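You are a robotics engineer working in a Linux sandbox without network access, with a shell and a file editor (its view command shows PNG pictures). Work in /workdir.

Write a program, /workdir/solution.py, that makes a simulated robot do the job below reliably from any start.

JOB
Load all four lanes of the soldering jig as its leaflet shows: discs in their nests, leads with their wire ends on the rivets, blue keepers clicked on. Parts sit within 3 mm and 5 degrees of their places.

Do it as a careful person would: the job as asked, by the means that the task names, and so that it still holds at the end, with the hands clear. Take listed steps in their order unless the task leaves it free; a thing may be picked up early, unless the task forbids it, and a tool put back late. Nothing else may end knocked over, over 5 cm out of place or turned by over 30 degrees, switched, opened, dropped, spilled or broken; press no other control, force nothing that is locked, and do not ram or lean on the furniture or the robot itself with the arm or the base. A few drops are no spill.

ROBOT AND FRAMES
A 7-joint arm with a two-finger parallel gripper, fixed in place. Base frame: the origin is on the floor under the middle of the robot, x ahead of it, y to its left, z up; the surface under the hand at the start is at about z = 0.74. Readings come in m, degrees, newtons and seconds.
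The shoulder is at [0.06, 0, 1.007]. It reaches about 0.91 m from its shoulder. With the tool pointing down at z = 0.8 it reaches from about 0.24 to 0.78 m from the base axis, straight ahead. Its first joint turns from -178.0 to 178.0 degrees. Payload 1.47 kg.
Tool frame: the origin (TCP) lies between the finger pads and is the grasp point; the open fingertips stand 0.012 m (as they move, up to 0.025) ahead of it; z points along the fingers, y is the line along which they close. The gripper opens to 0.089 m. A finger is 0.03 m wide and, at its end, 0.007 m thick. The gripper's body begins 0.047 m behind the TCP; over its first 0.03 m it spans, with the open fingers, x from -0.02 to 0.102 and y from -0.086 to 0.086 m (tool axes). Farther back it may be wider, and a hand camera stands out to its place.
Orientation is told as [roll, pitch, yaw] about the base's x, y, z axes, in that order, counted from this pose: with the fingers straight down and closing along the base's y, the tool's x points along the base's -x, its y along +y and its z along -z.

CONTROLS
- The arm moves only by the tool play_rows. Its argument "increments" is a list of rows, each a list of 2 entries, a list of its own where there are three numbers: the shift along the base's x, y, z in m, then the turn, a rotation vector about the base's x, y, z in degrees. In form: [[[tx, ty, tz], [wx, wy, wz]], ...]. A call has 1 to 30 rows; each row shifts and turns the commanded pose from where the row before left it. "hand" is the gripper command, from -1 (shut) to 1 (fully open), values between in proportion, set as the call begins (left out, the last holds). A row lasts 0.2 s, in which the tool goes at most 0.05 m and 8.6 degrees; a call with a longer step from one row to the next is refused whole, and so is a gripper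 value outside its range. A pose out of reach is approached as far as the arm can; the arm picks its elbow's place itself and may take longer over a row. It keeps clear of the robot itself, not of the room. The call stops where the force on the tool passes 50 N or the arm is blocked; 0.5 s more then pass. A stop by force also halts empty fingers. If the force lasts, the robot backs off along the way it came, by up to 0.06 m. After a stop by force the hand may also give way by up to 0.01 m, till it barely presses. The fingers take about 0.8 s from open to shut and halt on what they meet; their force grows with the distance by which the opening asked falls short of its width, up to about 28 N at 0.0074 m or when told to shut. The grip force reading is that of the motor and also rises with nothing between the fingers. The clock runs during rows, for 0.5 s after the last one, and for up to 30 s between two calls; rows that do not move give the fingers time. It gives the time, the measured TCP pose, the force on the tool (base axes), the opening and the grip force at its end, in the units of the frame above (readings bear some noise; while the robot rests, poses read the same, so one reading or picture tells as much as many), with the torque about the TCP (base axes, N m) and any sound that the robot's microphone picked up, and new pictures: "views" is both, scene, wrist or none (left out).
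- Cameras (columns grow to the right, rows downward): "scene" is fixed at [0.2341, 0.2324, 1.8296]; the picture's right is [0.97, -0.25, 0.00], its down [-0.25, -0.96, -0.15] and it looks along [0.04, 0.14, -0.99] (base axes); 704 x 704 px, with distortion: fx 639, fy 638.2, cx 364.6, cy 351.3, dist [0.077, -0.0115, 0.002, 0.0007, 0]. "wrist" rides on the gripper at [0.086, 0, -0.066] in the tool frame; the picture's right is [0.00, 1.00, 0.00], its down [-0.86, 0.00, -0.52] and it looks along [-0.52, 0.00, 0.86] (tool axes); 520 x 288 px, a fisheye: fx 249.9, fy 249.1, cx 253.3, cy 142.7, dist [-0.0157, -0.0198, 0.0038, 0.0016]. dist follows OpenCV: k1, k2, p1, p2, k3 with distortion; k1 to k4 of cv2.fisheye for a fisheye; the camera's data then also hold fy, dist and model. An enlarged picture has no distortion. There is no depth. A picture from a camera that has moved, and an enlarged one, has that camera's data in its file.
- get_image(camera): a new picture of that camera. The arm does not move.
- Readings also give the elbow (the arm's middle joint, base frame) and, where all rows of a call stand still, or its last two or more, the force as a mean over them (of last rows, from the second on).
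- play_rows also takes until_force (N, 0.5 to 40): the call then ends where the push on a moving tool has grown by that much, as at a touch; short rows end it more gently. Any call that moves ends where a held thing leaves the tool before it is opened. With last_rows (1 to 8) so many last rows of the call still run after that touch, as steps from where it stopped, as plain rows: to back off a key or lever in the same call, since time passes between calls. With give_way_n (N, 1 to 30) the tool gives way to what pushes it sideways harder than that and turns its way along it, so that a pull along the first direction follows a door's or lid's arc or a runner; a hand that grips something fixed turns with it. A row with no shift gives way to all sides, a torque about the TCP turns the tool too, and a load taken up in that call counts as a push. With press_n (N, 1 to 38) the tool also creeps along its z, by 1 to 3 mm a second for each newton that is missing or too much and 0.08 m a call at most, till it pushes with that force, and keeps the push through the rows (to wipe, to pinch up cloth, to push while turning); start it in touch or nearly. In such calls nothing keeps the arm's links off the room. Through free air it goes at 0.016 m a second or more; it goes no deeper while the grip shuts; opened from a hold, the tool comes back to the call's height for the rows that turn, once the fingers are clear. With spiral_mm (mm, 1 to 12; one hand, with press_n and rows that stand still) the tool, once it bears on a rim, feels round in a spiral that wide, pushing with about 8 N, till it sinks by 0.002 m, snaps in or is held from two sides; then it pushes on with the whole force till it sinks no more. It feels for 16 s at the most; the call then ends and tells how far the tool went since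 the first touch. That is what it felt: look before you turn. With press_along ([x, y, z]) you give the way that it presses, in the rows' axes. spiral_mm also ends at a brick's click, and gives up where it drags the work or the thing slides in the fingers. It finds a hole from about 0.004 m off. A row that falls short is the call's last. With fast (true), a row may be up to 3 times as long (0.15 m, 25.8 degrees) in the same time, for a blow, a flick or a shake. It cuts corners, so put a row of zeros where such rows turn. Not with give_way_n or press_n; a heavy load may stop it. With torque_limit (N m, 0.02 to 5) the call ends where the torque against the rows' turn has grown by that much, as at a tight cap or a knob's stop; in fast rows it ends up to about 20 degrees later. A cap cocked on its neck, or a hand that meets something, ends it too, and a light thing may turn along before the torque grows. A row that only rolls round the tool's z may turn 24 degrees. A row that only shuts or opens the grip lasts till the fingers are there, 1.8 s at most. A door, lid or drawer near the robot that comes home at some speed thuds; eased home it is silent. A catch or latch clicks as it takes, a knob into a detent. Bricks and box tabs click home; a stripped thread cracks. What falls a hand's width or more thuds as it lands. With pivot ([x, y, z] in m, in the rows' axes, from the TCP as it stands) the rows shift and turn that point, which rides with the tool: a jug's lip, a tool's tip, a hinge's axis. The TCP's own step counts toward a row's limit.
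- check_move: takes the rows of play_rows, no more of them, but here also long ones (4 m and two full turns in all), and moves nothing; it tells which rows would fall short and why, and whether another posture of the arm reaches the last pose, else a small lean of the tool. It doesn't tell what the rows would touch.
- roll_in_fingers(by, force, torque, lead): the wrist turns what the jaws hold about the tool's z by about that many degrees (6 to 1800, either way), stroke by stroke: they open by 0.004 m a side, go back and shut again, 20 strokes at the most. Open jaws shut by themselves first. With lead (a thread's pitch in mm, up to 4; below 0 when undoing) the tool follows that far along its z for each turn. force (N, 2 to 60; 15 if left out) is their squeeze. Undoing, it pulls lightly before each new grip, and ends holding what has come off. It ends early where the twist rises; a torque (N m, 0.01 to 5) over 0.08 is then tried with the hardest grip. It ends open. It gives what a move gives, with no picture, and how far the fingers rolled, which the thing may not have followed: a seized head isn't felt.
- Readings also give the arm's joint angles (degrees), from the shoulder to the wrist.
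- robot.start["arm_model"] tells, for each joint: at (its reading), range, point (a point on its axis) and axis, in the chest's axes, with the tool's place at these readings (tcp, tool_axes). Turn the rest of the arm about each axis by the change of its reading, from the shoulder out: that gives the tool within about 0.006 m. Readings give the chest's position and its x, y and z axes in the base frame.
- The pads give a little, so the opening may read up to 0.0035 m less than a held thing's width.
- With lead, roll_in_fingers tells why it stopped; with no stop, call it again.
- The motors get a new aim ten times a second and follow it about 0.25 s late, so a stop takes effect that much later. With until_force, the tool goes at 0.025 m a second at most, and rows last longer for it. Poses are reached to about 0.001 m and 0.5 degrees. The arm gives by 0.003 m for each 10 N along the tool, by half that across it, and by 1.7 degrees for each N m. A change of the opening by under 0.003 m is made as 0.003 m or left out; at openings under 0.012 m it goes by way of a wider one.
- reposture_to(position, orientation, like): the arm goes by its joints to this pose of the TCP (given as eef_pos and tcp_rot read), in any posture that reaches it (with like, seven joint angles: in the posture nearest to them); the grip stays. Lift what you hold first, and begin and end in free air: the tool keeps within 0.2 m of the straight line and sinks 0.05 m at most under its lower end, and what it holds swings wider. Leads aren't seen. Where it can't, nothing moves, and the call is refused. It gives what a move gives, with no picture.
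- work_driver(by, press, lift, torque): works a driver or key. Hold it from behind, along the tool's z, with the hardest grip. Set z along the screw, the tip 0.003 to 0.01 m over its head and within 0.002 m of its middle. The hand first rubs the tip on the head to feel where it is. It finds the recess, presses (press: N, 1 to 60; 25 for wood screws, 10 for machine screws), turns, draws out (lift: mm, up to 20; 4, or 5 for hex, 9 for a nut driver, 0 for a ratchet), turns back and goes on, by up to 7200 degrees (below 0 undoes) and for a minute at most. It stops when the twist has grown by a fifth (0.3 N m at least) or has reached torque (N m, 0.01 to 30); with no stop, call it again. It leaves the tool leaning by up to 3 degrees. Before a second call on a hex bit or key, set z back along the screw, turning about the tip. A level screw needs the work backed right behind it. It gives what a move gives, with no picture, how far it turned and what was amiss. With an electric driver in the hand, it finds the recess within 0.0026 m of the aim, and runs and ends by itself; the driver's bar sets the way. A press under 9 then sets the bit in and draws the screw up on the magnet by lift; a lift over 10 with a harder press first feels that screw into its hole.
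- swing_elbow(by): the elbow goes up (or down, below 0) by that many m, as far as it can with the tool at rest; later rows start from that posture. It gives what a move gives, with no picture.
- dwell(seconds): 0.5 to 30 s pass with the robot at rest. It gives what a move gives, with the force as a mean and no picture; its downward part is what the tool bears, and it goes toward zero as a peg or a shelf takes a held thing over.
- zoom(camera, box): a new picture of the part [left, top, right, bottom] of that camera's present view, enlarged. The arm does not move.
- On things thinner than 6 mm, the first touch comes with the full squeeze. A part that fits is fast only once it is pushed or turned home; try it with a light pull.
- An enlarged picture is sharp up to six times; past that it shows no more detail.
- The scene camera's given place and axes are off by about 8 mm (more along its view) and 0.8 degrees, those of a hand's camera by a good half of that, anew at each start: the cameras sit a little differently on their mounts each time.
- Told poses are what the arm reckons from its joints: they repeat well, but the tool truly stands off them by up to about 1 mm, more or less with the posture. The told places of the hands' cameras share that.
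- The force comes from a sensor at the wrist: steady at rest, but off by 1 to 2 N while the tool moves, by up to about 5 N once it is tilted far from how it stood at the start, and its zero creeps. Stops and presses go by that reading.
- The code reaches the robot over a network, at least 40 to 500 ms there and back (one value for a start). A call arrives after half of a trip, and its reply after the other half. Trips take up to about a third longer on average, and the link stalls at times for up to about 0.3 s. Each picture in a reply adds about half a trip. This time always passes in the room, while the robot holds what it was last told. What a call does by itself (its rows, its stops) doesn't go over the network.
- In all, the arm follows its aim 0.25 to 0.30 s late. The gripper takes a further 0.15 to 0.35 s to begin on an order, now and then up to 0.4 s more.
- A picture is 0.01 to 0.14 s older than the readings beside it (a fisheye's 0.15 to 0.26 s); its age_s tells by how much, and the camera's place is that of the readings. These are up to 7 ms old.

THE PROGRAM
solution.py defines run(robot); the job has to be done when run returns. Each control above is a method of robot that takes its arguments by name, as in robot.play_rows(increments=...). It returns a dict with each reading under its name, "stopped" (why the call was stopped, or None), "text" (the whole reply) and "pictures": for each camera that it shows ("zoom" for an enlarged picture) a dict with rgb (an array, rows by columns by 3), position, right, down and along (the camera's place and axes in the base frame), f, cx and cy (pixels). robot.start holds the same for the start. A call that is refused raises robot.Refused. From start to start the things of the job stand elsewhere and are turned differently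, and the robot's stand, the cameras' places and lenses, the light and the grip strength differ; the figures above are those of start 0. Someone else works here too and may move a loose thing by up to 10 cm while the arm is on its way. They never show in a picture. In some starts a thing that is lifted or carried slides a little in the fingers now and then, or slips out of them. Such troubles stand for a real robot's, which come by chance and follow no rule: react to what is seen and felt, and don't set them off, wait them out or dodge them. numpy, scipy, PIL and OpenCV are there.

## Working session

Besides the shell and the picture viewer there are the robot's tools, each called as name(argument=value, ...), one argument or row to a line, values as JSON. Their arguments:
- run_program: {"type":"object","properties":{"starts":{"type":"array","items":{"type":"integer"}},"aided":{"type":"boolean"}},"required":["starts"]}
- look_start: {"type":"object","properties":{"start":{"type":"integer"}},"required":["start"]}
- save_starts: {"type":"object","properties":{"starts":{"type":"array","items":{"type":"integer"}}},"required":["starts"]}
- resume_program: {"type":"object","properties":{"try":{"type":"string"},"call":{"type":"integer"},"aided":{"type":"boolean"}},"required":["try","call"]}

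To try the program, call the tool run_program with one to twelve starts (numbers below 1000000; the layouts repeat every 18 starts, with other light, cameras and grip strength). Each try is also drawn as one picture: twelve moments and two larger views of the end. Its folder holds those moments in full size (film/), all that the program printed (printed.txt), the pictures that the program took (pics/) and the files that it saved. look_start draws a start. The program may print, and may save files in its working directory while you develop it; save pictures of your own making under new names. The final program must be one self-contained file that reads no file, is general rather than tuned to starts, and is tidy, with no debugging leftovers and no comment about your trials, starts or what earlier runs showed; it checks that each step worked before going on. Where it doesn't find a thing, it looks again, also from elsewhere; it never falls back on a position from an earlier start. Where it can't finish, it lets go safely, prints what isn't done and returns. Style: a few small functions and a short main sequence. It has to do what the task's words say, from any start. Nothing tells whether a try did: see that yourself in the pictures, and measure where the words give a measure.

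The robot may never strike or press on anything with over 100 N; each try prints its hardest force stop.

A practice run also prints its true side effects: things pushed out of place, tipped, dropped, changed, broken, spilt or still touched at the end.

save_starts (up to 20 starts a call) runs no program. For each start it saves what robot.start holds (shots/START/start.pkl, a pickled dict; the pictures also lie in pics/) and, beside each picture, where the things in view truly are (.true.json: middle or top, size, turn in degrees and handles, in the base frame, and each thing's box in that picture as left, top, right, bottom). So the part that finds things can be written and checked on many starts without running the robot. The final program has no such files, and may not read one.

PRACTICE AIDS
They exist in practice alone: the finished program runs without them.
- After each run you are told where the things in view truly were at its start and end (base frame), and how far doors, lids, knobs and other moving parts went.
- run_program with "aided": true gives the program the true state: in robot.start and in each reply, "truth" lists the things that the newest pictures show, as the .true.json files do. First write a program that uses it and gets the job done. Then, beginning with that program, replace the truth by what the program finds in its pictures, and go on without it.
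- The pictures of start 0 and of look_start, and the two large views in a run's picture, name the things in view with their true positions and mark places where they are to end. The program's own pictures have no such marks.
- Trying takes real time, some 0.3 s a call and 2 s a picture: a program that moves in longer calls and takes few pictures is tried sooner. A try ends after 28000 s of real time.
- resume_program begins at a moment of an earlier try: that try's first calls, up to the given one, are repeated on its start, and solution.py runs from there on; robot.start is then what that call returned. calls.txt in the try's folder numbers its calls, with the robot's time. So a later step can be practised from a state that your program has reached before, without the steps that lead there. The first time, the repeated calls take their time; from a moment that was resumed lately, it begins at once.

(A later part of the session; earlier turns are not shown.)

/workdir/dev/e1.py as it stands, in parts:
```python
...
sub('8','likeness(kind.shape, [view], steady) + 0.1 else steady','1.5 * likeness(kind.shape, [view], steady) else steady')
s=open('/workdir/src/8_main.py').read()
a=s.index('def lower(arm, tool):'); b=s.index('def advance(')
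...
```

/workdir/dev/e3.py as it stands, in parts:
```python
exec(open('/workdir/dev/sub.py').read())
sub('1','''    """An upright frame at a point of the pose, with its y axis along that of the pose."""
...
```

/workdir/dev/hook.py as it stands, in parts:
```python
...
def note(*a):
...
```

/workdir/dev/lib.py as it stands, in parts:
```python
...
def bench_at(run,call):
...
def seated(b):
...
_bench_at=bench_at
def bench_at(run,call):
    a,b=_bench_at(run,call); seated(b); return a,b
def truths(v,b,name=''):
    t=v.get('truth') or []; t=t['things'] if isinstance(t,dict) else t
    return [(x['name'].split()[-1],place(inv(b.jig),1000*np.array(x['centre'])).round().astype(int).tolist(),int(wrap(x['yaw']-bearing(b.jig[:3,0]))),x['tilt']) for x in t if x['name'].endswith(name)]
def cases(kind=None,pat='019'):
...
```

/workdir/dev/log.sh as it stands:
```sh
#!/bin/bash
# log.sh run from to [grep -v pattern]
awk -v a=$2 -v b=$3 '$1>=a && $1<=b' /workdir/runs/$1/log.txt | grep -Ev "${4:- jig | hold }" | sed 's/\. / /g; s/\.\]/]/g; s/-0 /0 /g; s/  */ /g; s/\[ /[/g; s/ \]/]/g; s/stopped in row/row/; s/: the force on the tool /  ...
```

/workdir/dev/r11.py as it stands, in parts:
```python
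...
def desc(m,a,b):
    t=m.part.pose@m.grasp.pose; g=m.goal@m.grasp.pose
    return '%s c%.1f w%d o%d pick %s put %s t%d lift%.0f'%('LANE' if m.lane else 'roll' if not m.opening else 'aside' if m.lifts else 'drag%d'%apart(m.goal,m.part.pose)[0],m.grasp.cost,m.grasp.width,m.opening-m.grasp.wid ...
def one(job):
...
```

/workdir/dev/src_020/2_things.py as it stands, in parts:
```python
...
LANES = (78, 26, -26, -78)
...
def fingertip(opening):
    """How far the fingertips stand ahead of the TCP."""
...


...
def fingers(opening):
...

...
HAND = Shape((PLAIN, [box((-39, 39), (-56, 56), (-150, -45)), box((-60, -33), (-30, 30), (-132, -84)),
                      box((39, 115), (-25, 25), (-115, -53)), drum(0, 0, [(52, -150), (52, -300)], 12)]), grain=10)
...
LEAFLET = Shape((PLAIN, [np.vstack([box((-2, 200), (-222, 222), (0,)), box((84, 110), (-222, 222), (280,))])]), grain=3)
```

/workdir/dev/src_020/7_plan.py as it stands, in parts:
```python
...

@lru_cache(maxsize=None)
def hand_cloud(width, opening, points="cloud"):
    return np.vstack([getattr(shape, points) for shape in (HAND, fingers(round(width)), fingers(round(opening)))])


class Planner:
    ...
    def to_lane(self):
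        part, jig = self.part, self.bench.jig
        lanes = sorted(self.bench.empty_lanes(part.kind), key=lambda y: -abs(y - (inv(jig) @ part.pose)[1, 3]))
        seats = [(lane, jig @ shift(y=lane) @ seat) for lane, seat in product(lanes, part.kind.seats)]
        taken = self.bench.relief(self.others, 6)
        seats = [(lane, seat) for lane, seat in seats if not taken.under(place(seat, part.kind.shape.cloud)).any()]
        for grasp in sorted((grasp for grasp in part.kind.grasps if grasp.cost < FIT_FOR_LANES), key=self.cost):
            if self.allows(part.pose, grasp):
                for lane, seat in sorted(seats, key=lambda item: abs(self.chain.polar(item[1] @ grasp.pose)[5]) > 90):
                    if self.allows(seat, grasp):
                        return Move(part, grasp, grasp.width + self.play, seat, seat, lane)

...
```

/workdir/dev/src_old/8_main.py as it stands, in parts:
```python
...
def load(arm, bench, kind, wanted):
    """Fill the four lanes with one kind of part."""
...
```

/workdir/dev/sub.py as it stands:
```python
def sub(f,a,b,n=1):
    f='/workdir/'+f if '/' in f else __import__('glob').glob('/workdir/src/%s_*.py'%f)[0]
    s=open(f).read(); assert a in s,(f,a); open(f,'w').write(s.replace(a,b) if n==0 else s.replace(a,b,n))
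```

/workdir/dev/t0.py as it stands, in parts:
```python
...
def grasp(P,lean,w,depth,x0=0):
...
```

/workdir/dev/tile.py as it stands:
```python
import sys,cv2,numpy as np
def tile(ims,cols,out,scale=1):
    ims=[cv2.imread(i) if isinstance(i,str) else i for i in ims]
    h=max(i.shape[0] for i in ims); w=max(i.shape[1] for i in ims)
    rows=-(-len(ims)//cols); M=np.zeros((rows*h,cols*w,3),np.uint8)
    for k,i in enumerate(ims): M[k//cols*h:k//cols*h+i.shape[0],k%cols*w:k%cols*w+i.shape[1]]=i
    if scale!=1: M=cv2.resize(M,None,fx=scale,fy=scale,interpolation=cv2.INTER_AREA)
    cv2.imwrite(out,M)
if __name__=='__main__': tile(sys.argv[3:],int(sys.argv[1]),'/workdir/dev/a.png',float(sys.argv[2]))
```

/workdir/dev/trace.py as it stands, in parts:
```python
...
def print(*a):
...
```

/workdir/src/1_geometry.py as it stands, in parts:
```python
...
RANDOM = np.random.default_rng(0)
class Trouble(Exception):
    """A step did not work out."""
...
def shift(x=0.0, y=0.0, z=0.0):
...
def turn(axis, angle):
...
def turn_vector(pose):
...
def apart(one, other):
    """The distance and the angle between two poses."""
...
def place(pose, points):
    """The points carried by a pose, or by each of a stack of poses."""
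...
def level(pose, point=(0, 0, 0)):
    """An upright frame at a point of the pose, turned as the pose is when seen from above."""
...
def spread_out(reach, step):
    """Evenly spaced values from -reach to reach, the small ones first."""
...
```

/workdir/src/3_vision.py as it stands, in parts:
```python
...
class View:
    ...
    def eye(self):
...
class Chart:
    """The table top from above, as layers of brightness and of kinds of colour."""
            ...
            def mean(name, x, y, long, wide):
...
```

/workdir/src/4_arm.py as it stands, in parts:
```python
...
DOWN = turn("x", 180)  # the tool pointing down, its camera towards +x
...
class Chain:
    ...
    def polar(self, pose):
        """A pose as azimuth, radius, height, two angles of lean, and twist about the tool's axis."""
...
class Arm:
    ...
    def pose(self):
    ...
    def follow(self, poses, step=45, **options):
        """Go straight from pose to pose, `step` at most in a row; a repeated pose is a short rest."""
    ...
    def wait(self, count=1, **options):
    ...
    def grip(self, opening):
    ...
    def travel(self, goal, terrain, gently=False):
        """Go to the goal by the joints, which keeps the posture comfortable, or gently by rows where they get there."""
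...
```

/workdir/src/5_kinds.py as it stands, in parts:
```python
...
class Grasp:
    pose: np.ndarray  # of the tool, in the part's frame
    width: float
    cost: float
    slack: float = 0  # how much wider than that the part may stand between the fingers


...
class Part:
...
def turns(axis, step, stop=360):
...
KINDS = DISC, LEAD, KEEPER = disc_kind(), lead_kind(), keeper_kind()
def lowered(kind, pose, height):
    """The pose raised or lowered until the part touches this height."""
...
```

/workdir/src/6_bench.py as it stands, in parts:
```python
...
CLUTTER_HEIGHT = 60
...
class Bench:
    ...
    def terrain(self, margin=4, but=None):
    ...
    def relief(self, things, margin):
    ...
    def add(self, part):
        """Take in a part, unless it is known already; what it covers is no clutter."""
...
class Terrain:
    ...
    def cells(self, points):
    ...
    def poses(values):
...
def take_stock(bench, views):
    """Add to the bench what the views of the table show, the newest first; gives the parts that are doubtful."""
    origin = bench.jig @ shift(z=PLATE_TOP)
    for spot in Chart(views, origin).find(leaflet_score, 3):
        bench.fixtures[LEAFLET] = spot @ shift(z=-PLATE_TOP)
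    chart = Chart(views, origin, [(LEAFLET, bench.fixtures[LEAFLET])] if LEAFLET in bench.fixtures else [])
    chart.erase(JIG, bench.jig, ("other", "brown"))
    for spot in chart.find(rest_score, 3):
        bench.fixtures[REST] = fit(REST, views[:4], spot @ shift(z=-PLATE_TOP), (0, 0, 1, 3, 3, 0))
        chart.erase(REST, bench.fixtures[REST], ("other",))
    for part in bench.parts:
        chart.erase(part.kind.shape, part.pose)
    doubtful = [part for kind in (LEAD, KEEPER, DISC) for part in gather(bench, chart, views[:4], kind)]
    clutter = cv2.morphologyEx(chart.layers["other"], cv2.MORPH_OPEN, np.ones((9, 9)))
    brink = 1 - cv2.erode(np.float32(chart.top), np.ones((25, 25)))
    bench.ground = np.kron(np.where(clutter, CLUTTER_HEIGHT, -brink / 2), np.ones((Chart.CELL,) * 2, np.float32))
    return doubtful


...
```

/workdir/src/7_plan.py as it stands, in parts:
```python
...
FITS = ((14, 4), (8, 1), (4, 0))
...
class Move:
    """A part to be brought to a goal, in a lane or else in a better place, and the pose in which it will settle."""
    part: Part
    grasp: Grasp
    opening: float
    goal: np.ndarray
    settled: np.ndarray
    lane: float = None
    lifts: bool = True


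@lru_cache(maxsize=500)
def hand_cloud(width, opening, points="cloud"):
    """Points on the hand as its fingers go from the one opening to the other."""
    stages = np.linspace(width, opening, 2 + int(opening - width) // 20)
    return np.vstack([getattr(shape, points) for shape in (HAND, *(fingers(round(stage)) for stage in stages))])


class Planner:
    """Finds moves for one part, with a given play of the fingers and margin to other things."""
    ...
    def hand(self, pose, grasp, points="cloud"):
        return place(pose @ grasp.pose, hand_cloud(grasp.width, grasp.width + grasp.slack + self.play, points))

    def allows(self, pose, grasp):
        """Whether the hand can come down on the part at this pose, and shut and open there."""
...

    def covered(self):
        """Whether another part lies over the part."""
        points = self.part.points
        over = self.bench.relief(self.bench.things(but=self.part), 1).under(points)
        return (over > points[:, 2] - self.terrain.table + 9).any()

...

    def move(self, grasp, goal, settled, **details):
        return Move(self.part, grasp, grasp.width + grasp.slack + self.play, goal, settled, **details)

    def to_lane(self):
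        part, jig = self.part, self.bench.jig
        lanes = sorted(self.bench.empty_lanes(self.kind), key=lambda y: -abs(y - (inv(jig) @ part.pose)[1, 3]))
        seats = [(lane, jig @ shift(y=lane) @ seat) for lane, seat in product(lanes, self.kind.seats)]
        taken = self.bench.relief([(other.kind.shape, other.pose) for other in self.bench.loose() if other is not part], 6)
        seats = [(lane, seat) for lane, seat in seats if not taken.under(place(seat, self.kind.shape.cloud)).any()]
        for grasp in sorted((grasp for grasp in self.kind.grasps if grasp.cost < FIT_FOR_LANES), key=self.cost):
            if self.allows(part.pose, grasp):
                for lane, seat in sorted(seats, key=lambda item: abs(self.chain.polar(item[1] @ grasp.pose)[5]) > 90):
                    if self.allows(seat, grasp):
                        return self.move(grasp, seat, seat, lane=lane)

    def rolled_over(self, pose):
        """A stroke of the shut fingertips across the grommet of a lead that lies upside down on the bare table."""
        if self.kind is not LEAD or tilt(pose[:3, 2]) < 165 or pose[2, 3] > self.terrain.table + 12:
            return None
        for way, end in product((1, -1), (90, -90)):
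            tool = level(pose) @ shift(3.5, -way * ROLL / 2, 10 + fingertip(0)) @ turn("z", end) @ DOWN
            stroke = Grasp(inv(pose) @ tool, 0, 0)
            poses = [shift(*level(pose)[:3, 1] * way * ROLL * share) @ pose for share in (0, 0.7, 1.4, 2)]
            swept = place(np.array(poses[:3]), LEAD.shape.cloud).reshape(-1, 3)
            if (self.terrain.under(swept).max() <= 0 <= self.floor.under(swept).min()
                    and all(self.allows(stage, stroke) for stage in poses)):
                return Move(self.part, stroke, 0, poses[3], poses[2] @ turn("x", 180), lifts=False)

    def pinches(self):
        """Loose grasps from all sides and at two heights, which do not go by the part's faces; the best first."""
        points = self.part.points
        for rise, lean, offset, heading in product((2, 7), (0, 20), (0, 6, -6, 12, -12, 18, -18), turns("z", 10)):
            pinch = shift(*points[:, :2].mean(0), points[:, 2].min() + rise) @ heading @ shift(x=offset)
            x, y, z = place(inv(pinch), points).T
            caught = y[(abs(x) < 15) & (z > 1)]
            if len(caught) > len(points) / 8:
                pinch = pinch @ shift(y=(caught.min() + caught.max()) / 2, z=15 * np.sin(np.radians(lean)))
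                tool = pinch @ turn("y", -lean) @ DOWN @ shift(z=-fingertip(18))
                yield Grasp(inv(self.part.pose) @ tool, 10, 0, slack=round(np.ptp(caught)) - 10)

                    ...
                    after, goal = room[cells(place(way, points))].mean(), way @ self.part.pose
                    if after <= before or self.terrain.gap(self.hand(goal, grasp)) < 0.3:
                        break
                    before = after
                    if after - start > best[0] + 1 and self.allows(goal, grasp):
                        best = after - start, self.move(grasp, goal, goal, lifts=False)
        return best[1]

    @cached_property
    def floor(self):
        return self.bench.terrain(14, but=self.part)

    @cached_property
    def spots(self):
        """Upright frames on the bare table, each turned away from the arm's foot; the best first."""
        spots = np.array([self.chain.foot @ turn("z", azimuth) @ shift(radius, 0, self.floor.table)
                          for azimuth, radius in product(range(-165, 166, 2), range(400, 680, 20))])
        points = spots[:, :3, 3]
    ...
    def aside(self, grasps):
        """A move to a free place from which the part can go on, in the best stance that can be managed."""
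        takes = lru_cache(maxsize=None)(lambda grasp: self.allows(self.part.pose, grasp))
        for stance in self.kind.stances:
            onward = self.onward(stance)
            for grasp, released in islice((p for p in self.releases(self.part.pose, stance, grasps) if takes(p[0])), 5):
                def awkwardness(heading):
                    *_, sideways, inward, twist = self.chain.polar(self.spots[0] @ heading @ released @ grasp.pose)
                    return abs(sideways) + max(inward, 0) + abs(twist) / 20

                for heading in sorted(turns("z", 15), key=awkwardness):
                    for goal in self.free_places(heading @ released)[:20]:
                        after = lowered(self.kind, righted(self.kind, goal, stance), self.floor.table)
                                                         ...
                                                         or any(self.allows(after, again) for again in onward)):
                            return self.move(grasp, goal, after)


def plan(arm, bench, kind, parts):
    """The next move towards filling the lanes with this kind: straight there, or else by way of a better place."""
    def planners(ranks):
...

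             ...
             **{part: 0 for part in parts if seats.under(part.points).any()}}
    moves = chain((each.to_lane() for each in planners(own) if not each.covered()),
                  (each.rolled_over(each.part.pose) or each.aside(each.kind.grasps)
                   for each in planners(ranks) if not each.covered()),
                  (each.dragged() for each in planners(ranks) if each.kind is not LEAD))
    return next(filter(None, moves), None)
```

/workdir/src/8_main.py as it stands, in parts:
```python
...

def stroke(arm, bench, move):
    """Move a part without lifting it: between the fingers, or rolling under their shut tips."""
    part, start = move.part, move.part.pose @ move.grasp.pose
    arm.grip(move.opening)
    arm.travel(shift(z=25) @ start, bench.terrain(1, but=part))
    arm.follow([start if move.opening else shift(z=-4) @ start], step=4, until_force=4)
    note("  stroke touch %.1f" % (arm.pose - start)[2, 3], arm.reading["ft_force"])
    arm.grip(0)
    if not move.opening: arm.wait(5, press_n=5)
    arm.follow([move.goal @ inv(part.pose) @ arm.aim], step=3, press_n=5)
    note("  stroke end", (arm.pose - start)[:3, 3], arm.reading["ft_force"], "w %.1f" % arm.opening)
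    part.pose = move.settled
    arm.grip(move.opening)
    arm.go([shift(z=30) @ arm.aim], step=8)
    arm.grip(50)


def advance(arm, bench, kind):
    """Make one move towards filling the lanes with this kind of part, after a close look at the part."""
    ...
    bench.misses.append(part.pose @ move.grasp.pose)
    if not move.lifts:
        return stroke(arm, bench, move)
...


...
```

run_program(
  starts=[0,13],
  aided=true,
)

```text
start 0: the program ran to its end; ended at 118 s after 76 calls; force stops 0; side effects: none; picture: runs/022_start0/film.png
truly, at the start (base frame, m): black holder disc middle [0.526, 0.209, 0.751], turned 67.0 degrees; straight holder lead middle [0.176, 0.591, 0.766], turned -42.0 degrees; black holder disc middle [0.74, 0.362, 0.751], turned -137.0 degrees; straight holder lead middle [0.138, 0.669, 0.747], turned -54.0 degrees; black holder disc middle [0.665, 0.253, 0.751], turned 74.0 degrees; straight holder lead middle [0.239, 0.535, 0.766], turned -42.0 degrees; black holder disc middle [0.452, 0.179, 0.751], turned -72.0 degrees; straight holder lead middle [0.441, 0.484, 0.755], turned -130.0 degrees; blue keeper middle [0.686, 0.389, 0.747], turned -43.0 degrees; blue keeper middle [0.578, 0.244, 0.747], turned -45.0 degrees; blue keeper middle [0.458, 0.254, 0.747], turned 61.0 degrees; blue keeper middle [0.641, 0.317, 0.747], turned -54.0 degrees; lead rest middle [0.199, 0.522, 0.754], turned -42.0 degrees
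truly, at the end (base frame, m): black holder disc middle [0.526, 0.209, 0.751], turned 67.0 degrees; straight holder lead middle [0.176, 0.591, 0.766], turned -42.0 degrees; black holder disc middle [0.74, 0.362, 0.751], turned -137.0 degrees; straight holder lead middle [0.138, 0.669, 0.747], turned -54.0 degrees; black holder disc middle [0.665, 0.253, 0.751], turned 74.0 degrees; straight holder lead middle [0.239, 0.535, 0.766], turned -42.0 degrees; black holder disc middle [0.452, 0.179, 0.751], turned -72.0 degrees; straight holder lead middle [0.441, 0.484, 0.755], turned -130.0 degrees; blue keeper middle [0.686, 0.389, 0.747], turned -43.0 degrees; blue keeper middle [0.547, 0.315, 0.747], turned -42.0 degrees; blue keeper middle [0.471, 0.233, 0.747], turned 33.0 degrees; blue keeper middle [0.641, 0.317, 0.747], turned -54.0 degrees; leaflet middle [0.632, 0.64, 0.873], turned -46.0 degrees
drag 3 touch -0.9 [-0.4, -0.4, 2.7] [-0.5, 1.4, 4.0] moved [ 0.  10.7 20.9] [-0.1 -0.  -0. ] miss [ 0.  -1.  -1.2] [-0.1 -0.  -0. ]
twist 3 touch -0.8 [-1.3, -0.4, 4.3] [0.6, -0.8, 4.8] moved [-0.  -3.5  2. ] [-27.9  -0.   -0. ] miss [0.  1.3 1.3] [12.1 -0.2 -0.1]
Traceback (most recent call last):
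  File "solution.py", line 1638, in run
    try: _run(_Rec(robot))
         ~~~~^^^^^^^^^^^^^
  File "solution.py", line 1598, in run
    arm.go([shift(z=30) @ arm.aim], step=8); arm.grip(50)
    ~~~~~~^^^^^^^^^^^^^^^^^^^^^^^^^^^^^^^^^
  File "solution.py", line 624, in go
    raise Trouble("the arm fell short of its aim")
<run_path>.Trouble: the arm fell short of its aim

sim 118 cpu 25 calls 77 pics 17

start 13: the program ran to its end; ended at 135 s after 74 calls; force stops 0; side effects: none; picture: runs/022_start13/film.png
truly, at the start (base frame, m): black holder disc middle [0.617, -0.179, 0.751], turned -53.0 degrees; straight holder lead middle [0.457, 0.258, 0.766], turned -90.0 degrees; black holder disc middle [0.612, -0.243, 0.751], turned -137.0 degrees; straight holder lead middle [0.436, 0.317, 0.747], turned 90.0 degrees; black holder disc middle [0.499, -0.21, 0.751], turned -20.0 degrees; straight holder lead middle [0.456, 0.174, 0.766], turned -90.0 degrees; black holder disc middle [0.525, -0.267, 0.751], turned -108.0 degrees; straight holder lead middle [0.435, -0.012, 0.755], turned 156.0 degrees; blue keeper middle [0.306, -0.254, 0.747], turned 163.0 degrees; blue keeper middle [0.305, -0.333, 0.747], turned 153.0 degrees; blue keeper middle [0.372, -0.287, 0.747], turned -15.0 degrees; blue keeper middle [0.628, -0.31, 0.747], turned -150.0 degrees; lead rest middle [0.421, 0.196, 0.754], turned -90.0 degrees; leaflet middle [0.783, -0.104, 0.873], turned -94.0 degrees
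truly, at the end (base frame, m): black holder disc middle [0.617, -0.179, 0.751], turned -53.0 degrees; straight holder lead middle [0.457, 0.258, 0.766], turned -90.0 degrees; black holder disc middle [0.612, -0.243, 0.751], turned -137.0 degrees; straight holder lead middle [0.436, 0.317, 0.747], turned 90.0 degrees; black holder disc middle [0.499, -0.21, 0.751], turned -20.0 degrees; straight holder lead middle [0.456, 0.174, 0.766], turned -90.0 degrees; black holder disc middle [0.525, -0.267, 0.751], turned -108.0 degrees; straight holder lead middle [0.435, -0.012, 0.755], turned 156.0 degrees; blue keeper middle [0.306, -0.254, 0.747], turned 163.0 degrees; blue keeper middle [0.288, -0.347, 0.747], turned 152.0 degrees; blue keeper middle [0.355, -0.305, 0.747], turned -55.0 degrees; blue keeper middle [0.628, -0.31, 0.747], turned -150.0 degrees
drag 3 touch 1.2 [-0.4, 0.6, 3.1] [0.6, 1.2, 2.9] moved [ 0.  11.2 20.9] [ 0.2 -0.   0. ] miss [-0.1 -0.8 -1. ] [ 0.2 -0.   0. ]
twist 3 touch 1.0 [0.0, 0.0, 3.2] [0.5, -0.3, 2.4] moved [ 0.  -5.2  2.4] [-40.4   0.   -0. ] miss [-0.  -0.6  0.4] [-0.4  0.   0.1]
Traceback (most recent call last):
  File "solution.py", line 1638, in run
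    try: _run(_Rec(robot))
         ~~~~^^^^^^^^^^^^^
  File "solution.py", line 1598, in run
    arm.go([shift(z=30) @ arm.aim], step=8); arm.grip(50)
    ~~~~~~^^^^^^^^^^^^^^^^^^^^^^^^^^^^^^^^^
  File "solution.py", line 624, in go
    raise Trouble("the arm fell short of its aim")
<run_path>.Trouble: the arm fell short of its aim

sim 135 cpu 26 calls 75 pics 17
```

```bash
cd /workdir; export OMP_NUM_THREADS=1 OPENBLAS_NUM_THREADS=1; cat dev/calls.py; python3 dev/calls.py 022_start0 68 77; python3 dev/calls.py 022_start13 68 75;  dev/log.sh 022_start0 90 300 " jig | stock"
```

```text
exec(open('/workdir/dev/lib.py').read())
L=load_run(sys.argv[1])
class R: start=L[0][2]
a=Arm(R)
for i in range(int(sys.argv[2]),int(sys.argv[3])):
    n,k,v=L[i]
    if 'eef_pos' not in v: continue
    a.reading=v; inc=k.get('increments')
    print(i,n[:4],(len(inc),(1000*np.sum([x[0] for x in inc],0)).round().astype(int).tolist()) if inc else np.round(k.get('like',0)).astype(int).tolist(),'->',a.chain.polar(a.pose).round().astype(int).tolist(),np.round(v['joint angles']).astype(int).tolist(),(v['stopped'] or '')[:30], ' '.join(re.findall(r'[^\n]*short[^\n]*',v['text']))[:200])
69 play (1, [0, 0, 0]) -> [18, 522, 825, 4, -31, 8] [-4, 15, 24, 142, 16, -6, -24]  
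70 play (1, [0, 0, 8]) -> [18, 522, 833, 4, -31, 7] [-5, 13, 24, 142, 16, -4, -24]  
71 repo [24, 29, 0, 102, 0, 50, -1] -> [24, 573, 829, 0, 0, 1] [23, 29, 1, 102, 0, 49, -1]  
72 play (3, [0, 0, -35]) -> [24, 573, 794, 0, 0, 1] [24, 32, 1, 103, -1, 45, 0]  
73 play (7, [0, 0, -19]) -> [24, 573, 774, 0, 0, 1] [24, 34, 1, 103, -1, 43, 0]  
74 play (5, [0, 0, 0]) -> [24, 574, 764, 0, 0, 1] [24, 36, 1, 103, -1, 42, 0]  
75 play (8, [11, -23, 0]) -> [22, 575, 764, 0, 0, 3] [21, 36, 1, 103, -1, 42, -2]  
76 play (4, [0, 0, 30]) -> [22, 574, 790, 0, 0, 3] [21, 32, 1, 103, 0, 44, -3]  
68 play (1, [0, 0, 0]) -> [-64, 362, 887, 5, -31, 10] [-56, -29, -8, 172, 13, 7, -23]  
69 repo [-55, 3, 0, 139, 0, 38, -1] -> [-55, 417, 828, 0, 0, 1] [-60, 3, 4, 139, 0, 38, -1]  
70 play (3, [0, 0, -35]) -> [-55, 417, 792, 0, 0, 1] [-59, 8, 4, 140, -1, 32, 0]  
71 play (7, [0, 0, -19]) -> [-55, 417, 778, 0, 0, 1] [-59, 10, 4, 140, -1, 29, 0] stopped in row 7: the force on 
72 play (5, [0, 0, 0]) -> [-55, 418, 778, 0, 0, 1] [-59, 11, 4, 140, -1, 29, 0]  
73 play (8, [-20, -15, 0]) -> [-58, 419, 779, 0, 0, 4] [-61, 11, 2, 140, 0, 29, -4]  
74 play (4, [0, 0, 30]) -> [-59, 418, 805, 0, 0, 5] [-61, 6, 2, 140, 0, 34, -4]  
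 96.3 examine #61 keeper [0 1.3 1.3] [12.1 -0.2 -0.1] tilt 90 like 0.79
 96.3 PRINT twist 3 touch -0.8 [-1.3, -0.4, 4.3] [0.6, -0.8, 4.8] moved [0 -3.5 2] [-27.9 0 0] miss [0 1.3 1.3] [12.1 -0.2 -0.1]
 103.6 examine #68 keeper [0 -0.8 0] [0.2 0 0] tilt 90 like 0.73
 117.6 PRINT Traceback (most recent call last):
 117.6 PRINT sim 118 cpu 25 calls 77 pics 17
```

```bash
cd /workdir; export OMP_NUM_THREADS=1 OPENBLAS_NUM_THREADS=1; cat > /tmp/e.py <<'E'
exec(open('/workdir/dev/sub.py').read())
sub('5','''    slack: float = 0  # how much wider than that the part may stand between the fingers
''','')
s=open('/workdir/src/7_plan.py').read()
i=s.index('    def pinches('); j=s.index('    @cached_property\n    def floor')
s=s[:i]+'''    def presses(self):
        """Ways to set the shut fingertips on top of the part; those that bear on more of it first."""
        points, middle, found = self.part.points, level(self.part.pose, self.kind.heart), []
        for x, y, heading, lean in product(spread_out(15, 5), spread_out(15, 5), turns("z", 20), (0, 20)):
            tool = middle @ shift(x, y) @ heading @ turn("y", -lean) @ DOWN
            local = place(inv(tool), points)
            if len(depths := local[(abs(local[:, :2]) < (14, 6)).all(1), 2]) > 10:
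                cost = norm((x, y)) + lean - (depths < depths.min() + 1).sum() / 3
                found.append(Grasp(inv(self.part.pose) @ tool @ shift(z=depths.min() - fingertip(0)), 0, cost))
        return sorted(found, key=lambda press: press.cost)

    def dragged(self):
        """A stroke of the shut fingertips that draws a hemmed-in part, step by step, to where it has more room."""
        heights, bottom = self.terrain.heights, self.part.points[:, 2].min() - self.terrain.table
        room = cv2.distanceTransform(np.uint8((heights >= 0) & (heights < bottom + 4)), cv2.DIST_L2, 5).clip(0, 40)
        steps = [shift(*3 * heading[:3, 0]) for heading in turns("z", 45)] + [turn("z", 7), turn("z", -7)]

        def roominess(pose):
            return room[self.terrain.cells(place(pose, self.kind.shape.cloud))].mean()

        def way_out(press):
            way = [self.part.pose]
            for _ in range(24):
                tip = level(way[-1] @ press.pose, (0, 0, fingertip(0)))
                nearby = sorted((tip @ step @ inv(tip) @ way[-1] for step in steps), key=roominess, reverse=True)
                better = (pose for pose in nearby if roominess(pose) > roominess(way[-1]) and self.allows(pose, press))
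                way += islice(better, 1)
            return Move(self.part, press, 0, way[-1], way[-1], way=way[1:])

        moves = map(way_out, islice((press for press in self.presses() if self.allows(self.part.pose, press)), 8))
        return max((move for move in moves if len(move.way) > 1), key=lambda move: roominess(move.goal), default=None)

'''+s[j:]
s=s.replace('    lifts: bool = True\n','    way: list = None  # set if it is not lifted: the poses along which the fingertips draw it\n')
s=s.replace('''    """Points on the hand as its fingers go from the one opening to the other."""
    stages = np.linspace(width, opening, 2 + int(opening - width) // 20)
    return np.vstack([getattr(shape, points) for shape in (HAND, *(fingers(round(stage)) for stage in stages))])
''','''    return np.vstack([getattr(shape, points) for shape in (HAND, fingers(round(width)), fingers(round(opening)))])
''').replace('@lru_cache(maxsize=500)','@lru_cache(maxsize=None)')
s=s.replace('hand_cloud(grasp.width, grasp.width + grasp.slack + self.play, points)','hand_cloud(grasp.width, grasp.width and grasp.width + self.play, points)')
s=s.replace('''    def move(self, grasp, goal, settled, **details):
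        return Move(self.part, grasp, grasp.width + grasp.slack + self.play, goal, settled, **details)

''','')
s=s.replace('self.move(grasp, seat, seat, lane=lane)','Move(part, grasp, grasp.width + self.play, seat, seat, lane)').replace('self.move(grasp, goal, after)','Move(self.part, grasp, grasp.width + self.play, goal, after)')
s=s.replace('poses[2] @ turn("x", 180), lifts=False)','poses[2] @ turn("x", 180), way=poses[3:])')
s=s.replace('(each.dragged() for each in planners(ranks) if each.kind is not LEAD))','(each.dragged() for each in planners(ranks) if each.play < FITS[0][0]))')
open('/workdir/src/7_plan.py','w').write(s)
s=open('/workdir/src/8_main.py').read()
i=s.index('def stroke('); j=s.index('def advance(')
s=s[:i]+'''def stroke(arm, bench, move):
    """Press lightly on a part with the shut fingertips and draw them along, so that it slides or rolls."""
    part, start = move.part, move.part.pose @ move.grasp.pose
    arm.grip(0)
    arm.travel(shift(z=20) @ start, bench.terrain(1, but=part))
    if arm.follow([shift(z=-4) @ start], step=4, until_force=3) and not arm.reading["stopped"]:
        raise Trouble(f"the fingertips did not meet the {part.kind.name}")
    arm.wait(5, press_n=4)
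    note("  stroke touch %.1f" % (arm.pose - start)[2, 3], arm.reading["ft_force"])
    arm.follow([pose @ inv(part.pose) @ arm.aim for pose in move.way], step=3.5, press_n=4)
    note("  stroke end", (arm.pose - start)[:3, 3], arm.reading["ft_force"])
    part.pose = move.settled
    arm.follow([shift(z=35) @ arm.aim], step=8)
    arm.grip(50)


'''+s[j:]
s=s.replace('if not move.lifts:','if move.way:').replace(' and not arm.reading["stopped"]:',':')
open('/workdir/src/8_main.py','w').write(s)
sub('dev/r11.py',"'roll' if not m.opening else 'aside' if m.lifts else 'drag%d'%apart(m.goal,m.part.pose)[0]","'aside' if not m.way else 'drag%d/%d'%apart(m.goal,m.part.pose)")
E
python3 /tmp/e.py; timeout 550 python3 dev/r11.py keeper > /tmp/r11.txt; grep -v "s: LANE" /tmp/r11.txt | grep -E "drag|FAIL" | sed 's/ lift-*0//g; s/ o14//g; s/  */ /g; s/\[ /[/g' | cut -c1-250
```

```text
keeper 0 t90 [-59 47 18] 3s: drag9/20 c-23.7 w0 o0 pick [0 0] put [0 0] t88 lift11 | aside c4.5 w35 o8 pick [2 -2] put [0 -62] t0 lift3 | LANE c0.0
keeper 1 t90 [-144 91 18] 4s: drag61/6 c-10.7 w0 o0 pick [0 0] put [0 0] t90 lift11 | aside c0.0 w15 pick [0 0] put [0 -62] t0 | LANE c0.0
keeper 2 t90 [35 -92 18] 2s: drag53/0 c-17.0 w0 o0 pick [0 0] put [0 0] t89 lift11 | aside c0.0 w15 pick [1 -1] put [0 -62] t0 | LANE c0.0
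keeper 3 t0 [29 -20 18] 3s: drag21/77 c5.0 w0 o0 pick [0 0] put [0 0] t1 lift10 | aside c5.1 w13 o8 pick [17 -25] put [0 -30] t0 | LANE c0.0
keeper 4 t0 [-66 32 18] 2s: drag19/14 c5.7 w0 o0 pick [0 0] put [0 0] t0 lift10 | aside c5.1 w13 pick [30 5] put [0 -30] t0 | LANE c0.0
keeper 5 t90 [-64 95 16] 5s: drag63/13 c-18.0 w0 o0 pick [0 0] put [0 0] t89 lift10 | aside c0.7 w15 pick [-1 0] put [0 -62] t0 | LANE c0.0
keeper 8 t90 [-25 -43 17] 3s: drag28/55 c-23.3 w0 o0 pick [0 0] put [0 0] t90 lift10 | aside c4.5 w35 o8 pick [0 0] put [0 -62] t0 lift2 | LANE c0.0
keeper 9 t0 [77 -52 18] 3s: drag36/0 c-14.7 w0 o0 pick [0 0] put [0 0] t0 lift10 | aside c3.0 w15 o8 pick [1 0] put [0 0] t0 | LANE c0.0
keeper 12 t90 [-52 -56 16] 3s: drag4/70 c-24.7 w0 o0 pick [0 0] put [0 0] t89 lift9 | aside c4.5 w35 o8 pick [0 -1] put [0 -62] t0 lift3 | LANE c0.0
keeper 13 t130 [-132 57 25] 5s: drag3/35 c-3.0 w0 o0 pick [0 0] put [0 0] t129 lift11 | aside c5.1 w13 o8 pick [-1 6] put [-12 -19] t179 | aside c3.0 w35 pick [13 -7] put [0 -47] t90 | aside c0.0 w15 pick [0 0] put [0 -62] t0 | LANE c0.0
keeper 15 t130 [172 96 13] 9s: drag1/6 c20.5 w0 o0 pick [0 0] put [0 0] t129 lift-1 | drag4/0 c20.5 w0 o0 pick [0 0] put [0 0] t129 lift-1 | drag9/0 c20.5 w0 o0 pick [0 0] put [0 0] t129 lift-1 | FAIL
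keeper 16 t90 [40 18 17] 5s: drag20/28 c1.0 w0 o0 pick [0 0] put [0 0] t90 lift10 | FAIL
keeper 17 t72 [84 -50 28] 6s: drag53/49 c-0.7 w0 o0 pick [0 0] put [0 0] t72 lift10 | aside c5.4 w20 o4 pick [-20 4] put [1 -13] t89 | aside c0.0 w15 pick [0 0] put [0 -62] t0 | LANE c0.0
keeper 18 t90 [-135 -43 16] 2s: drag8/7 c-20.0 w0 o0 pick [0 0] put [0 0] t89 lift10 | aside c3.3 w35 o8 pick [1 0] put [0 -62] t0 lift3 | LANE c0.0
keeper 20 t116 [-207 -54 24] 4s: drag14/0 c-0.7 w0 o0 pick [0 0] put [0 0] t116 lift10 | aside c3.9 w35 o4 pick [-22 29] put [0 -15] t89 | aside c0.0 w15 pick [0 0] put [0 -62] t0 | LANE c0.0
```

```bash
cd /workdir; export OMP_NUM_THREADS=1 OPENBLAS_NUM_THREADS=1; cat > dev/s6.py <<'E'
exec(open('/workdir/dev/lib.py').read())
R=pickle.load(open('/workdir/dev/refs_keeper.pkl','rb')); CS=cases('keeper'); ims=[]
def crop(b,p,tool=None):
    t=b.terrain(0); im=cv2.applyColorMap(np.uint8(np.clip(t.heights*4+30,0,255)),cv2.COLORMAP_TURBO); r,c=t.cells(p.pose[None,:3,3]); 
    if tool is not None:
        P=place(tool,fingers(0).cloud); im[t.cells(P[P[:,2]<P[:,2].min()+3])]=255
    return cv2.resize(im[r[0]-60:r[0]+60,c[0]-60:c[0]+60],None,fx=2.5,fy=2.5,interpolation=0)
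for i in map(int,sys.argv[1:]):
    c=CS[i]; a,b=bench_at(c['run'],c['benchcall'])
    b.parts=[Part(q,b.jig@shift(y=y)@q.seats[0],y) for q in KINDS[:2] for y in LANES]; p=Part(KEEPER,R[i]); b.parts.append(p)
    print((inv(b.jig)@b.fixtures[LEAFLET])[:3,3],a.chain.polar(p.pose)[:2])
    for _ in range(4):
        m=plan(a,b,KEEPER,[p]); ims.append(crop(b,p,m and p.pose@m.grasp.pose))
        if m: p.pose=m.settled
tile(ims,4,'/workdir/dev/a.png',1)
E
python3 dev/s6.py 15 16
```

```text
[174. -40.   0.] [  9.64 641.43]
[136. 104.   0.] [ 45.7  624.36]
```

View /workdir/dev/a.png

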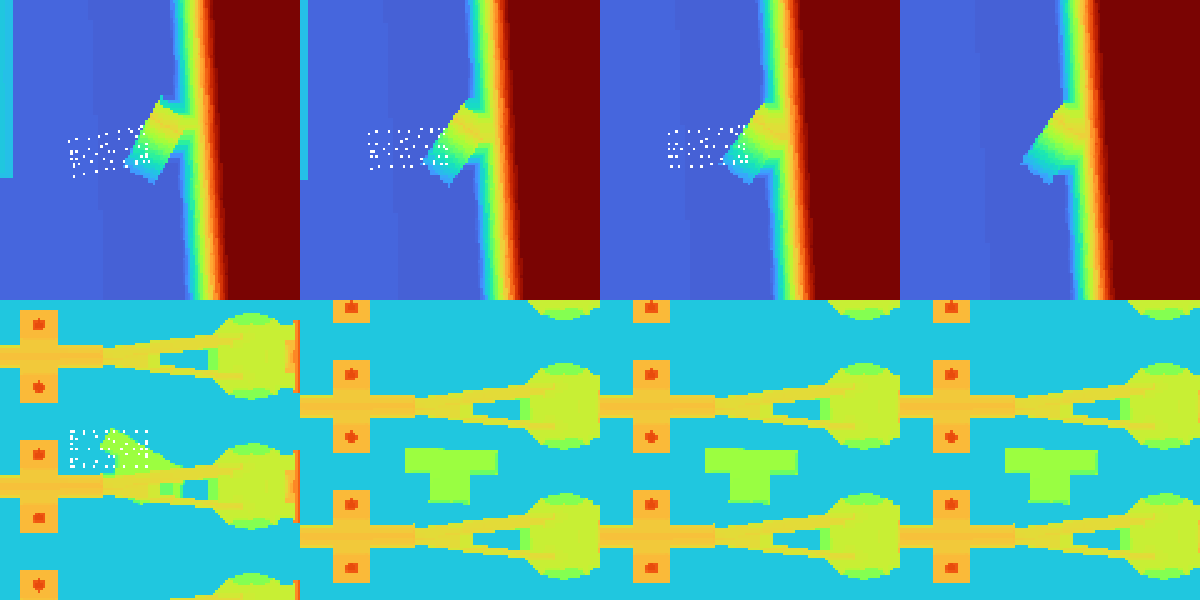

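```bash
cd /workdir; export OMP_NUM_THREADS=1 OPENBLAS_NUM_THREADS=1; cat > /tmp/e.py <<'E'
exec(open('/workdir/dev/sub.py').read())
s=open('/workdir/src/7_plan.py').read()
i=s.index('    def dragged('); j=s.index('    @cached_property\n    def floor')
s=s[:i]+'''    def dragged(self):
        """A stroke of the shut fingertips that draws a hemmed-in part to where it can be grasped, or has more room."""
        heights, bottom = self.terrain.heights, self.part.points[:, 2].min() - self.terrain.table
        room = cv2.distanceTransform(np.uint8((heights >= 0) & (heights < bottom + 4)), cv2.DIST_L2, 5).clip(0, 40)
        steps = [shift(*3 * heading[:3, 0]) for heading in turns("z", 45)] + [turn("z", 7), turn("z", -7)]

        def roominess(pose):
            return room[self.terrain.cells(place(pose, self.kind.shape.cloud))].mean()

        def way_out(press, whim):
            way, lures = [self.part.pose], RANDOM.normal(size=2) * whim
            lures = [lures @ (step[0, 3] / 3, step[1, 0] * 8) - 0.02 for step in steps]
            for _ in range(20):
                tip = level(way[-1] @ press.pose, (0, 0, fingertip(0)))
                nearby = np.array([tip @ step @ inv(tip) @ way[-1] for step in steps])
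                gains = np.add([roominess(pose) - roominess(way[-1]) for pose in nearby], lures)
                way += islice((nearby[k] for k in np.argsort(-gains) if gains[k] > 0 and self.allows(nearby[k], press)), 1)
            return Move(self.part, press, 0, way[-1], way[-1], way=way[1:])

        presses, moves = list(islice((press for press in self.presses() if self.allows(self.part.pose, press)), 8)), []
        for move in filter(lambda move: move.way, (way_out(press, whim) for whim in (0, 0.3, 0.5) for press in presses)):
            if not self.covered(move.goal) and any(self.allows(move.goal, grasp) for grasp in self.kind.grasps):
                return move
            moves.append(move)
        return max(moves, key=lambda move: roominess(move.goal), default=None)

'''+s[j:]
s=s.replace('''    def covered(self):
        """Whether another part lies over the part."""
        points = self.part.points
''','''    def covered(self, pose):
        """Whether another part lies over the part at this pose."""
        points = place(pose, self.kind.shape.cloud)
''').replace('each.covered()','each.covered(each.part.pose)')
open('/workdir/src/7_plan.py','w').write(s)
sub('6','''    bench.ground = np.kron(np.where(clutter, CLUTTER_HEIGHT, -brink / 2), np.ones((Chart.CELL,) * 2, np.float32))
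''','''    brink *= bench.relief(leaflet, 30).heights[::Chart.CELL, ::Chart.CELL] == 0
    bench.ground = np.kron(np.where(clutter, CLUTTER_HEIGHT, -brink / 2), np.ones((Chart.CELL,) * 2, np.float32))
''')
sub('6','''    chart = Chart(views, origin, [(LEAFLET, bench.fixtures[LEAFLET])] if LEAFLET in bench.fixtures else [])
''','''    leaflet = [fixture for fixture in bench.fixtures.items() if fixture[0] is LEAFLET]
    chart = Chart(views, origin, leaflet)
''')
sub('dev/lib.py','''    a,b=_bench_at(run,call); seated(b); return a,b''','''    a,b=_bench_at(run,call); seated(b)
    if LEAFLET in b.fixtures: b.ground[(b.relief([(LEAFLET,b.fixtures[LEAFLET])],30).heights>0)&(b.ground<0)]=0
    return a,b''')
E
python3 /tmp/e.py; timeout 550 python3 dev/r11.py keeper > /tmp/r11.txt; grep -v "s: LANE" /tmp/r11.txt | grep -E "drag|FAIL" | sed 's/ lift-*0//g; s/ o14//g; s/  */ /g; s/\[ /[/g; s/ w0 o0 pick//g; s/ put .0 0.//g' | cut -c1-200
```

```text
keeper 0 t90 [-59 47 18] 2s: drag4/20 c-25.3 [0 0] t88 lift11 | aside c4.5 w35 o8 pick [2 -2] put [0 -62] t0 lift3 | LANE c0.0
keeper 1 t90 [-144 91 18] 2s: drag57/0 c-12.7 [0 0] t90 lift11 | aside c0.0 w15 pick [0 0] put [0 -62] t0 | LANE c0.0
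keeper 2 t90 [35 -92 18] 1s: drag53/0 c-17.0 [0 0] t89 lift11 | aside c0.0 w15 pick [1 -1] put [0 -62] t0 | LANE c0.0
keeper 3 t0 [29 -20 18] 2s: drag19/7 c3.8 [0 0] t1 lift10 | aside c5.1 w13 o8 pick [26 15] put [0 -30] t0 | LANE c0.0
keeper 4 t0 [-66 32 18] 1s: drag19/14 c5.7 [0 0] t0 lift10 | aside c5.1 w13 pick [30 5] put [0 -30] t0 | LANE c0.0
keeper 5 t90 [-64 95 16] 3s: drag49/0 c-21.3 [0 0] t89 lift10 | aside c0.7 w15 pick [-1 -1] put [0 -62] t0 | LANE c0.0
keeper 8 t90 [-25 -43 17] 2s: drag28/55 c-23.3 [0 0] t90 lift10 | aside c4.5 w35 o8 pick [0 0] put [0 -62] t0 lift2 | LANE c0.0
keeper 9 t0 [77 -52 18] 2s: drag36/0 c-16.3 [0 0] t0 lift10 | aside c3.0 w15 o8 pick [1 0] t0 | LANE c0.0
keeper 12 t90 [-52 -56 16] 1s: drag7/70 c-25.7 [0 0] t89 lift9 | aside c4.5 w35 o8 pick [0 -1] put [0 -62] t0 lift3 | LANE c0.0
keeper 13 t130 [-132 57 25] 5s: drag3/35 c-3.0 [0 0] t129 lift11 | aside c5.1 w13 o8 pick [-1 6] put [-12 -19] t179 | aside c3.0 w35 pick [13 -7] put [0 -47] t90 | aside c0.0 w15 pick [0 0] put [0 -62
keeper 15 t130 [172 96 13] 2s: drag38/14 c14.8 [0 0] t129 lift-1 | aside c3.6 w13 pick [-35 -2] put [0 -15] t180 | aside c3.0 w35 pick [-15 0] put [0 -47] t89 | aside c0.0 w15 pick [0 0] put [0 -62] t
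keeper 16 t90 [40 18 17] 12s: drag20/28 c1.0 [0 0] t90 lift10 | drag1/14 c-26.3 [0 0] t90 lift10 | drag1/13 c-24.3 [0 0] t90 lift10 | drag2/0 c-25.7 [0 0] t90 lift10 | drag3/0 c
keeper 17 t72 [84 -50 28] 5s: drag50/7 c-1.0 [0 0] t72 lift10 | aside c4.5 w20 o8 pick [-18 2] put [-1 -62] t0 lift6 | LANE c0.0
keeper 18 t90 [-135 -43 16] 2s: drag8/6 c-25.0 [0 0] t89 lift10 | aside c3.3 w35 o8 pick [1 0] put [0 -62] t0 lift3 | LANE c0.0
keeper 20 t116 [-207 -54 24] 4s: drag49/21 c-1.7 [0 0] t116 lift10 | aside c3.9 w35 o8 pick [-17 27] put [-1 -24] t89 | aside c0.0 w15 pick [0 0] put [0 -62] t0 | LANE c0.0
```

```bash
cd /workdir; export OMP_NUM_THREADS=1 OPENBLAS_NUM_THREADS=1; cat > /tmp/e.py <<'E'
exec(open('/workdir/dev/sub.py').read())
sub('7','''            way, lures = [self.part.pose], RANDOM.normal(size=2) * whim
            lures = [lures @ (step[0, 3] / 3, step[1, 0] * 8) - 0.02 for step in steps]
''','''            way, liking = [self.part.pose], RANDOM.normal(size=3) * whim
            lures = [liking @ (*step[:2, 3] / 15, turn_vector(step)[2] / 7) - 0.02 for step in steps]
''')
sub('7','for whim in (0, 0.3, 0.5)','for whim in (0, 0.6, 1)')
E
python3 /tmp/e.py; python3 dev/s6.py 16 16 16
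```

```text
[136. 104.   0.] [ 45.7  624.36]
[136. 104.   0.] [ 45.7  624.36]
[136. 104.   0.] [ 45.7  624.36]
```

View /workdir/dev/a.png

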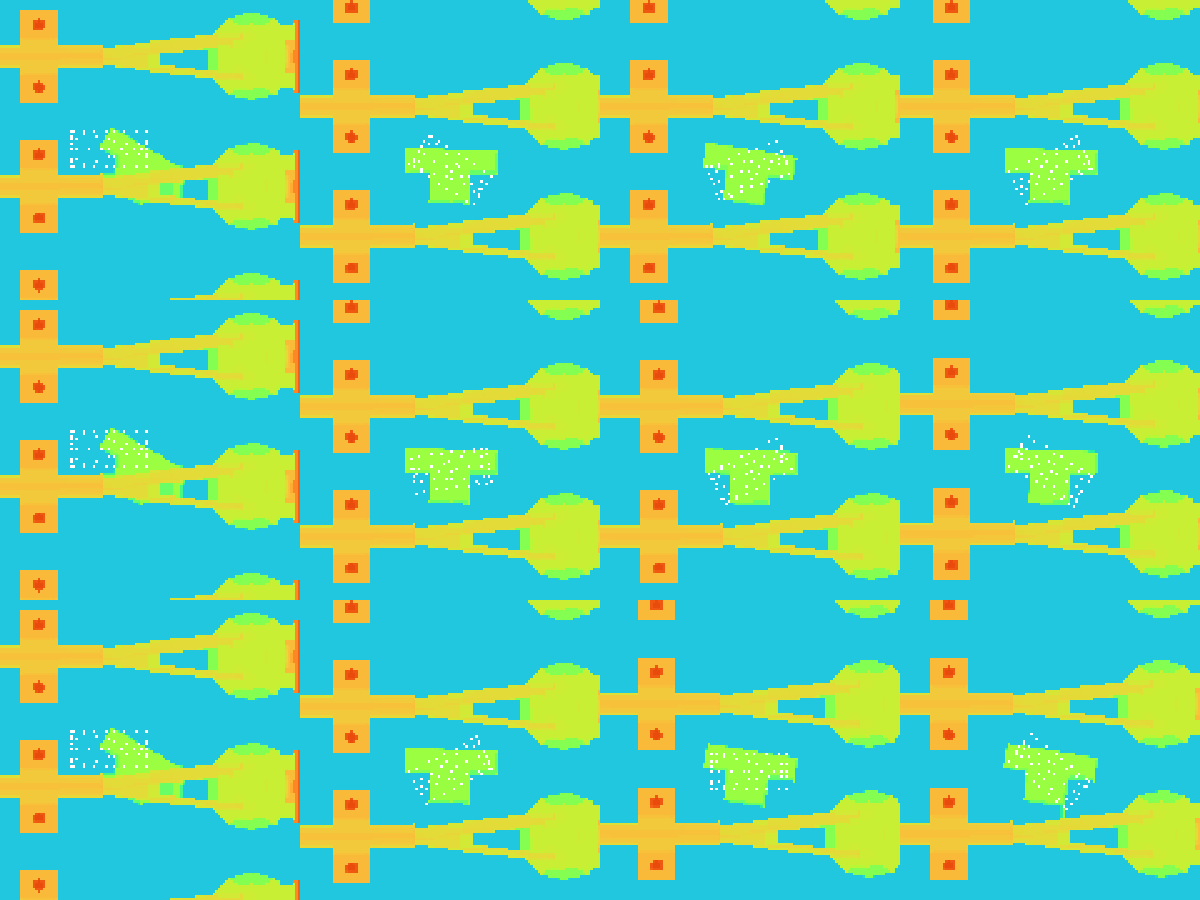

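```bash
cd /workdir; export OMP_NUM_THREADS=1 OPENBLAS_NUM_THREADS=1; cat > dev/s7.py <<'E'
exec(open('/workdir/dev/lib.py').read())
R=pickle.load(open('/workdir/dev/refs_keeper.pkl','rb')); CS=cases('keeper'); c=CS[16]; a,b=bench_at(c['run'],c['benchcall'])
b.parts=[Part(q,b.jig@shift(y=y)@q.seats[0],y) for q in KINDS[:2] for y in LANES]; p=Part(KEEPER,R[16]); b.parts.append(p)
for name,st in (('lying',KEEPER.stances[1]),('up',np.eye(4)),('knob',KEEPER.stances[3])):
  for x in (38,-90):
    for fit_ in FITS[1:]:
        pl=Planner(a,b,p,*fit_); out=[]
        for yaw in range(0,360,20):
            pose=lowered(KEEPER,b.jig@shift(x,0,0)@turn('z',yaw)@st@shift(0,0,-9),b.jig[2,3]+10)
            out.append(sum(pl.allows(pose,g) for g in KEEPER.grasps) if not pl.covered(pose) else -1)
        print(name,x,fit_,out)
E
python3 dev/s7.py
```

```text
lying 38 (8, 1) [np.int64(4), np.int64(0), np.int64(0), np.int64(0), np.int64(0), np.int64(0), np.int64(0), np.int64(0), -1, np.int64(4), -1, np.int64(0), np.int64(0), np.int64(0), np.int64(0), np.int64(0), np.int64(0), np.int64(0)]
lying 38 (4, 0) [np.int64(9), np.int64(0), np.int64(0), np.int64(0), np.int64(0), np.int64(0), np.int64(0), np.int64(0), -1, np.int64(11), -1, np.int64(0), np.int64(0), np.int64(0), np.int64(0), np.int64(0), np.int64(0), np.int64(0)]
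lying -90 (8, 1) [np.int64(24), np.int64(0), np.int64(0), np.int64(0), np.int64(0), np.int64(0), np.int64(0), np.int64(0), np.int64(0), np.int64(24), np.int64(0), np.int64(0), np.int64(0), np.int64(0), np.int64(0), np.int64(0), np.int64(0), np.int64(0)]
lying -90 (4, 0) [np.int64(36), np.int64(4), np.int64(0), np.int64(0), np.int64(5), np.int64(5), np.int64(0), np.int64(0), np.int64(4), np.int64(36), np.int64(4), np.int64(0), np.int64(0), np.int64(5), np.int64(5), np.int64(0), np.int64(0), np.int64(4)]
up 38 (8, 1) [np.int64(15), np.int64(5), np.int64(2), np.int64(1), np.int64(1), np.int64(1), np.int64(1), np.int64(2), np.int64(5), np.int64(15), np.int64(5), np.int64(2), np.int64(1), np.int64(1), np.int64(1), np.int64(1), np.int64(2), np.int64(5)]
up 38 (4, 0) [np.int64(24), np.int64(6), np.int64(4), np.int64(3), np.int64(18), np.int64(18), np.int64(3), np.int64(2), np.int64(6), np.int64(24), np.int64(6), np.int64(4), np.int64(3), np.int64(18), np.int64(18), np.int64(3), np.int64(2), np.int64(6)]
up -90 (8, 1) [np.int64(28), np.int64(6), np.int64(2), np.int64(0), np.int64(8), np.int64(8), np.int64(0), np.int64(2), np.int64(6), np.int64(28), np.int64(6), np.int64(2), np.int64(0), np.int64(8), np.int64(8), np.int64(0), np.int64(2), np.int64(6)]
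up -90 (4, 0) [np.int64(40), np.int64(12), np.int64(2), np.int64(7), np.int64(18), np.int64(18), np.int64(7), np.int64(2), np.int64(12), np.int64(40), np.int64(12), np.int64(2), np.int64(7), np.int64(18), np.int64(18), np.int64(7), np.int64(2), np.int64(12)]
knob 38 (8, 1) [np.int64(18), np.int64(5), np.int64(2), np.int64(1), np.int64(8), np.int64(8), np.int64(1), np.int64(2), np.int64(5), np.int64(18), np.int64(5), np.int64(2), np.int64(1), np.int64(8), np.int64(8), np.int64(1), np.int64(2), np.int64(5)]
knob 38 (4, 0) [np.int64(20), np.int64(8), np.int64(4), np.int64(6), np.int64(31), np.int64(30), np.int64(5), np.int64(3), np.int64(8), np.int64(20), np.int64(8), np.int64(4), np.int64(6), np.int64(31), np.int64(30), np.int64(5), np.int64(3), np.int64(8)]
knob -90 (8, 1) [np.int64(28), np.int64(10), np.int64(2), np.int64(0), np.int64(22), np.int64(22), np.int64(0), np.int64(2), np.int64(10), np.int64(28), np.int64(10), np.int64(2), np.int64(0), np.int64(22), np.int64(22), np.int64(0), np.int64(2), np.int64(10)]
knob -90 (4, 0) [np.int64(40), np.int64(12), np.int64(6), np.int64(10), np.int64(38), np.int64(38), np.int64(9), np.int64(6), np.int64(12), np.int64(40), np.int64(12), np.int64(6), np.int64(10), np.int64(38), np.int64(38), np.int64(9), np.int64(6), np.int64(12)]
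```

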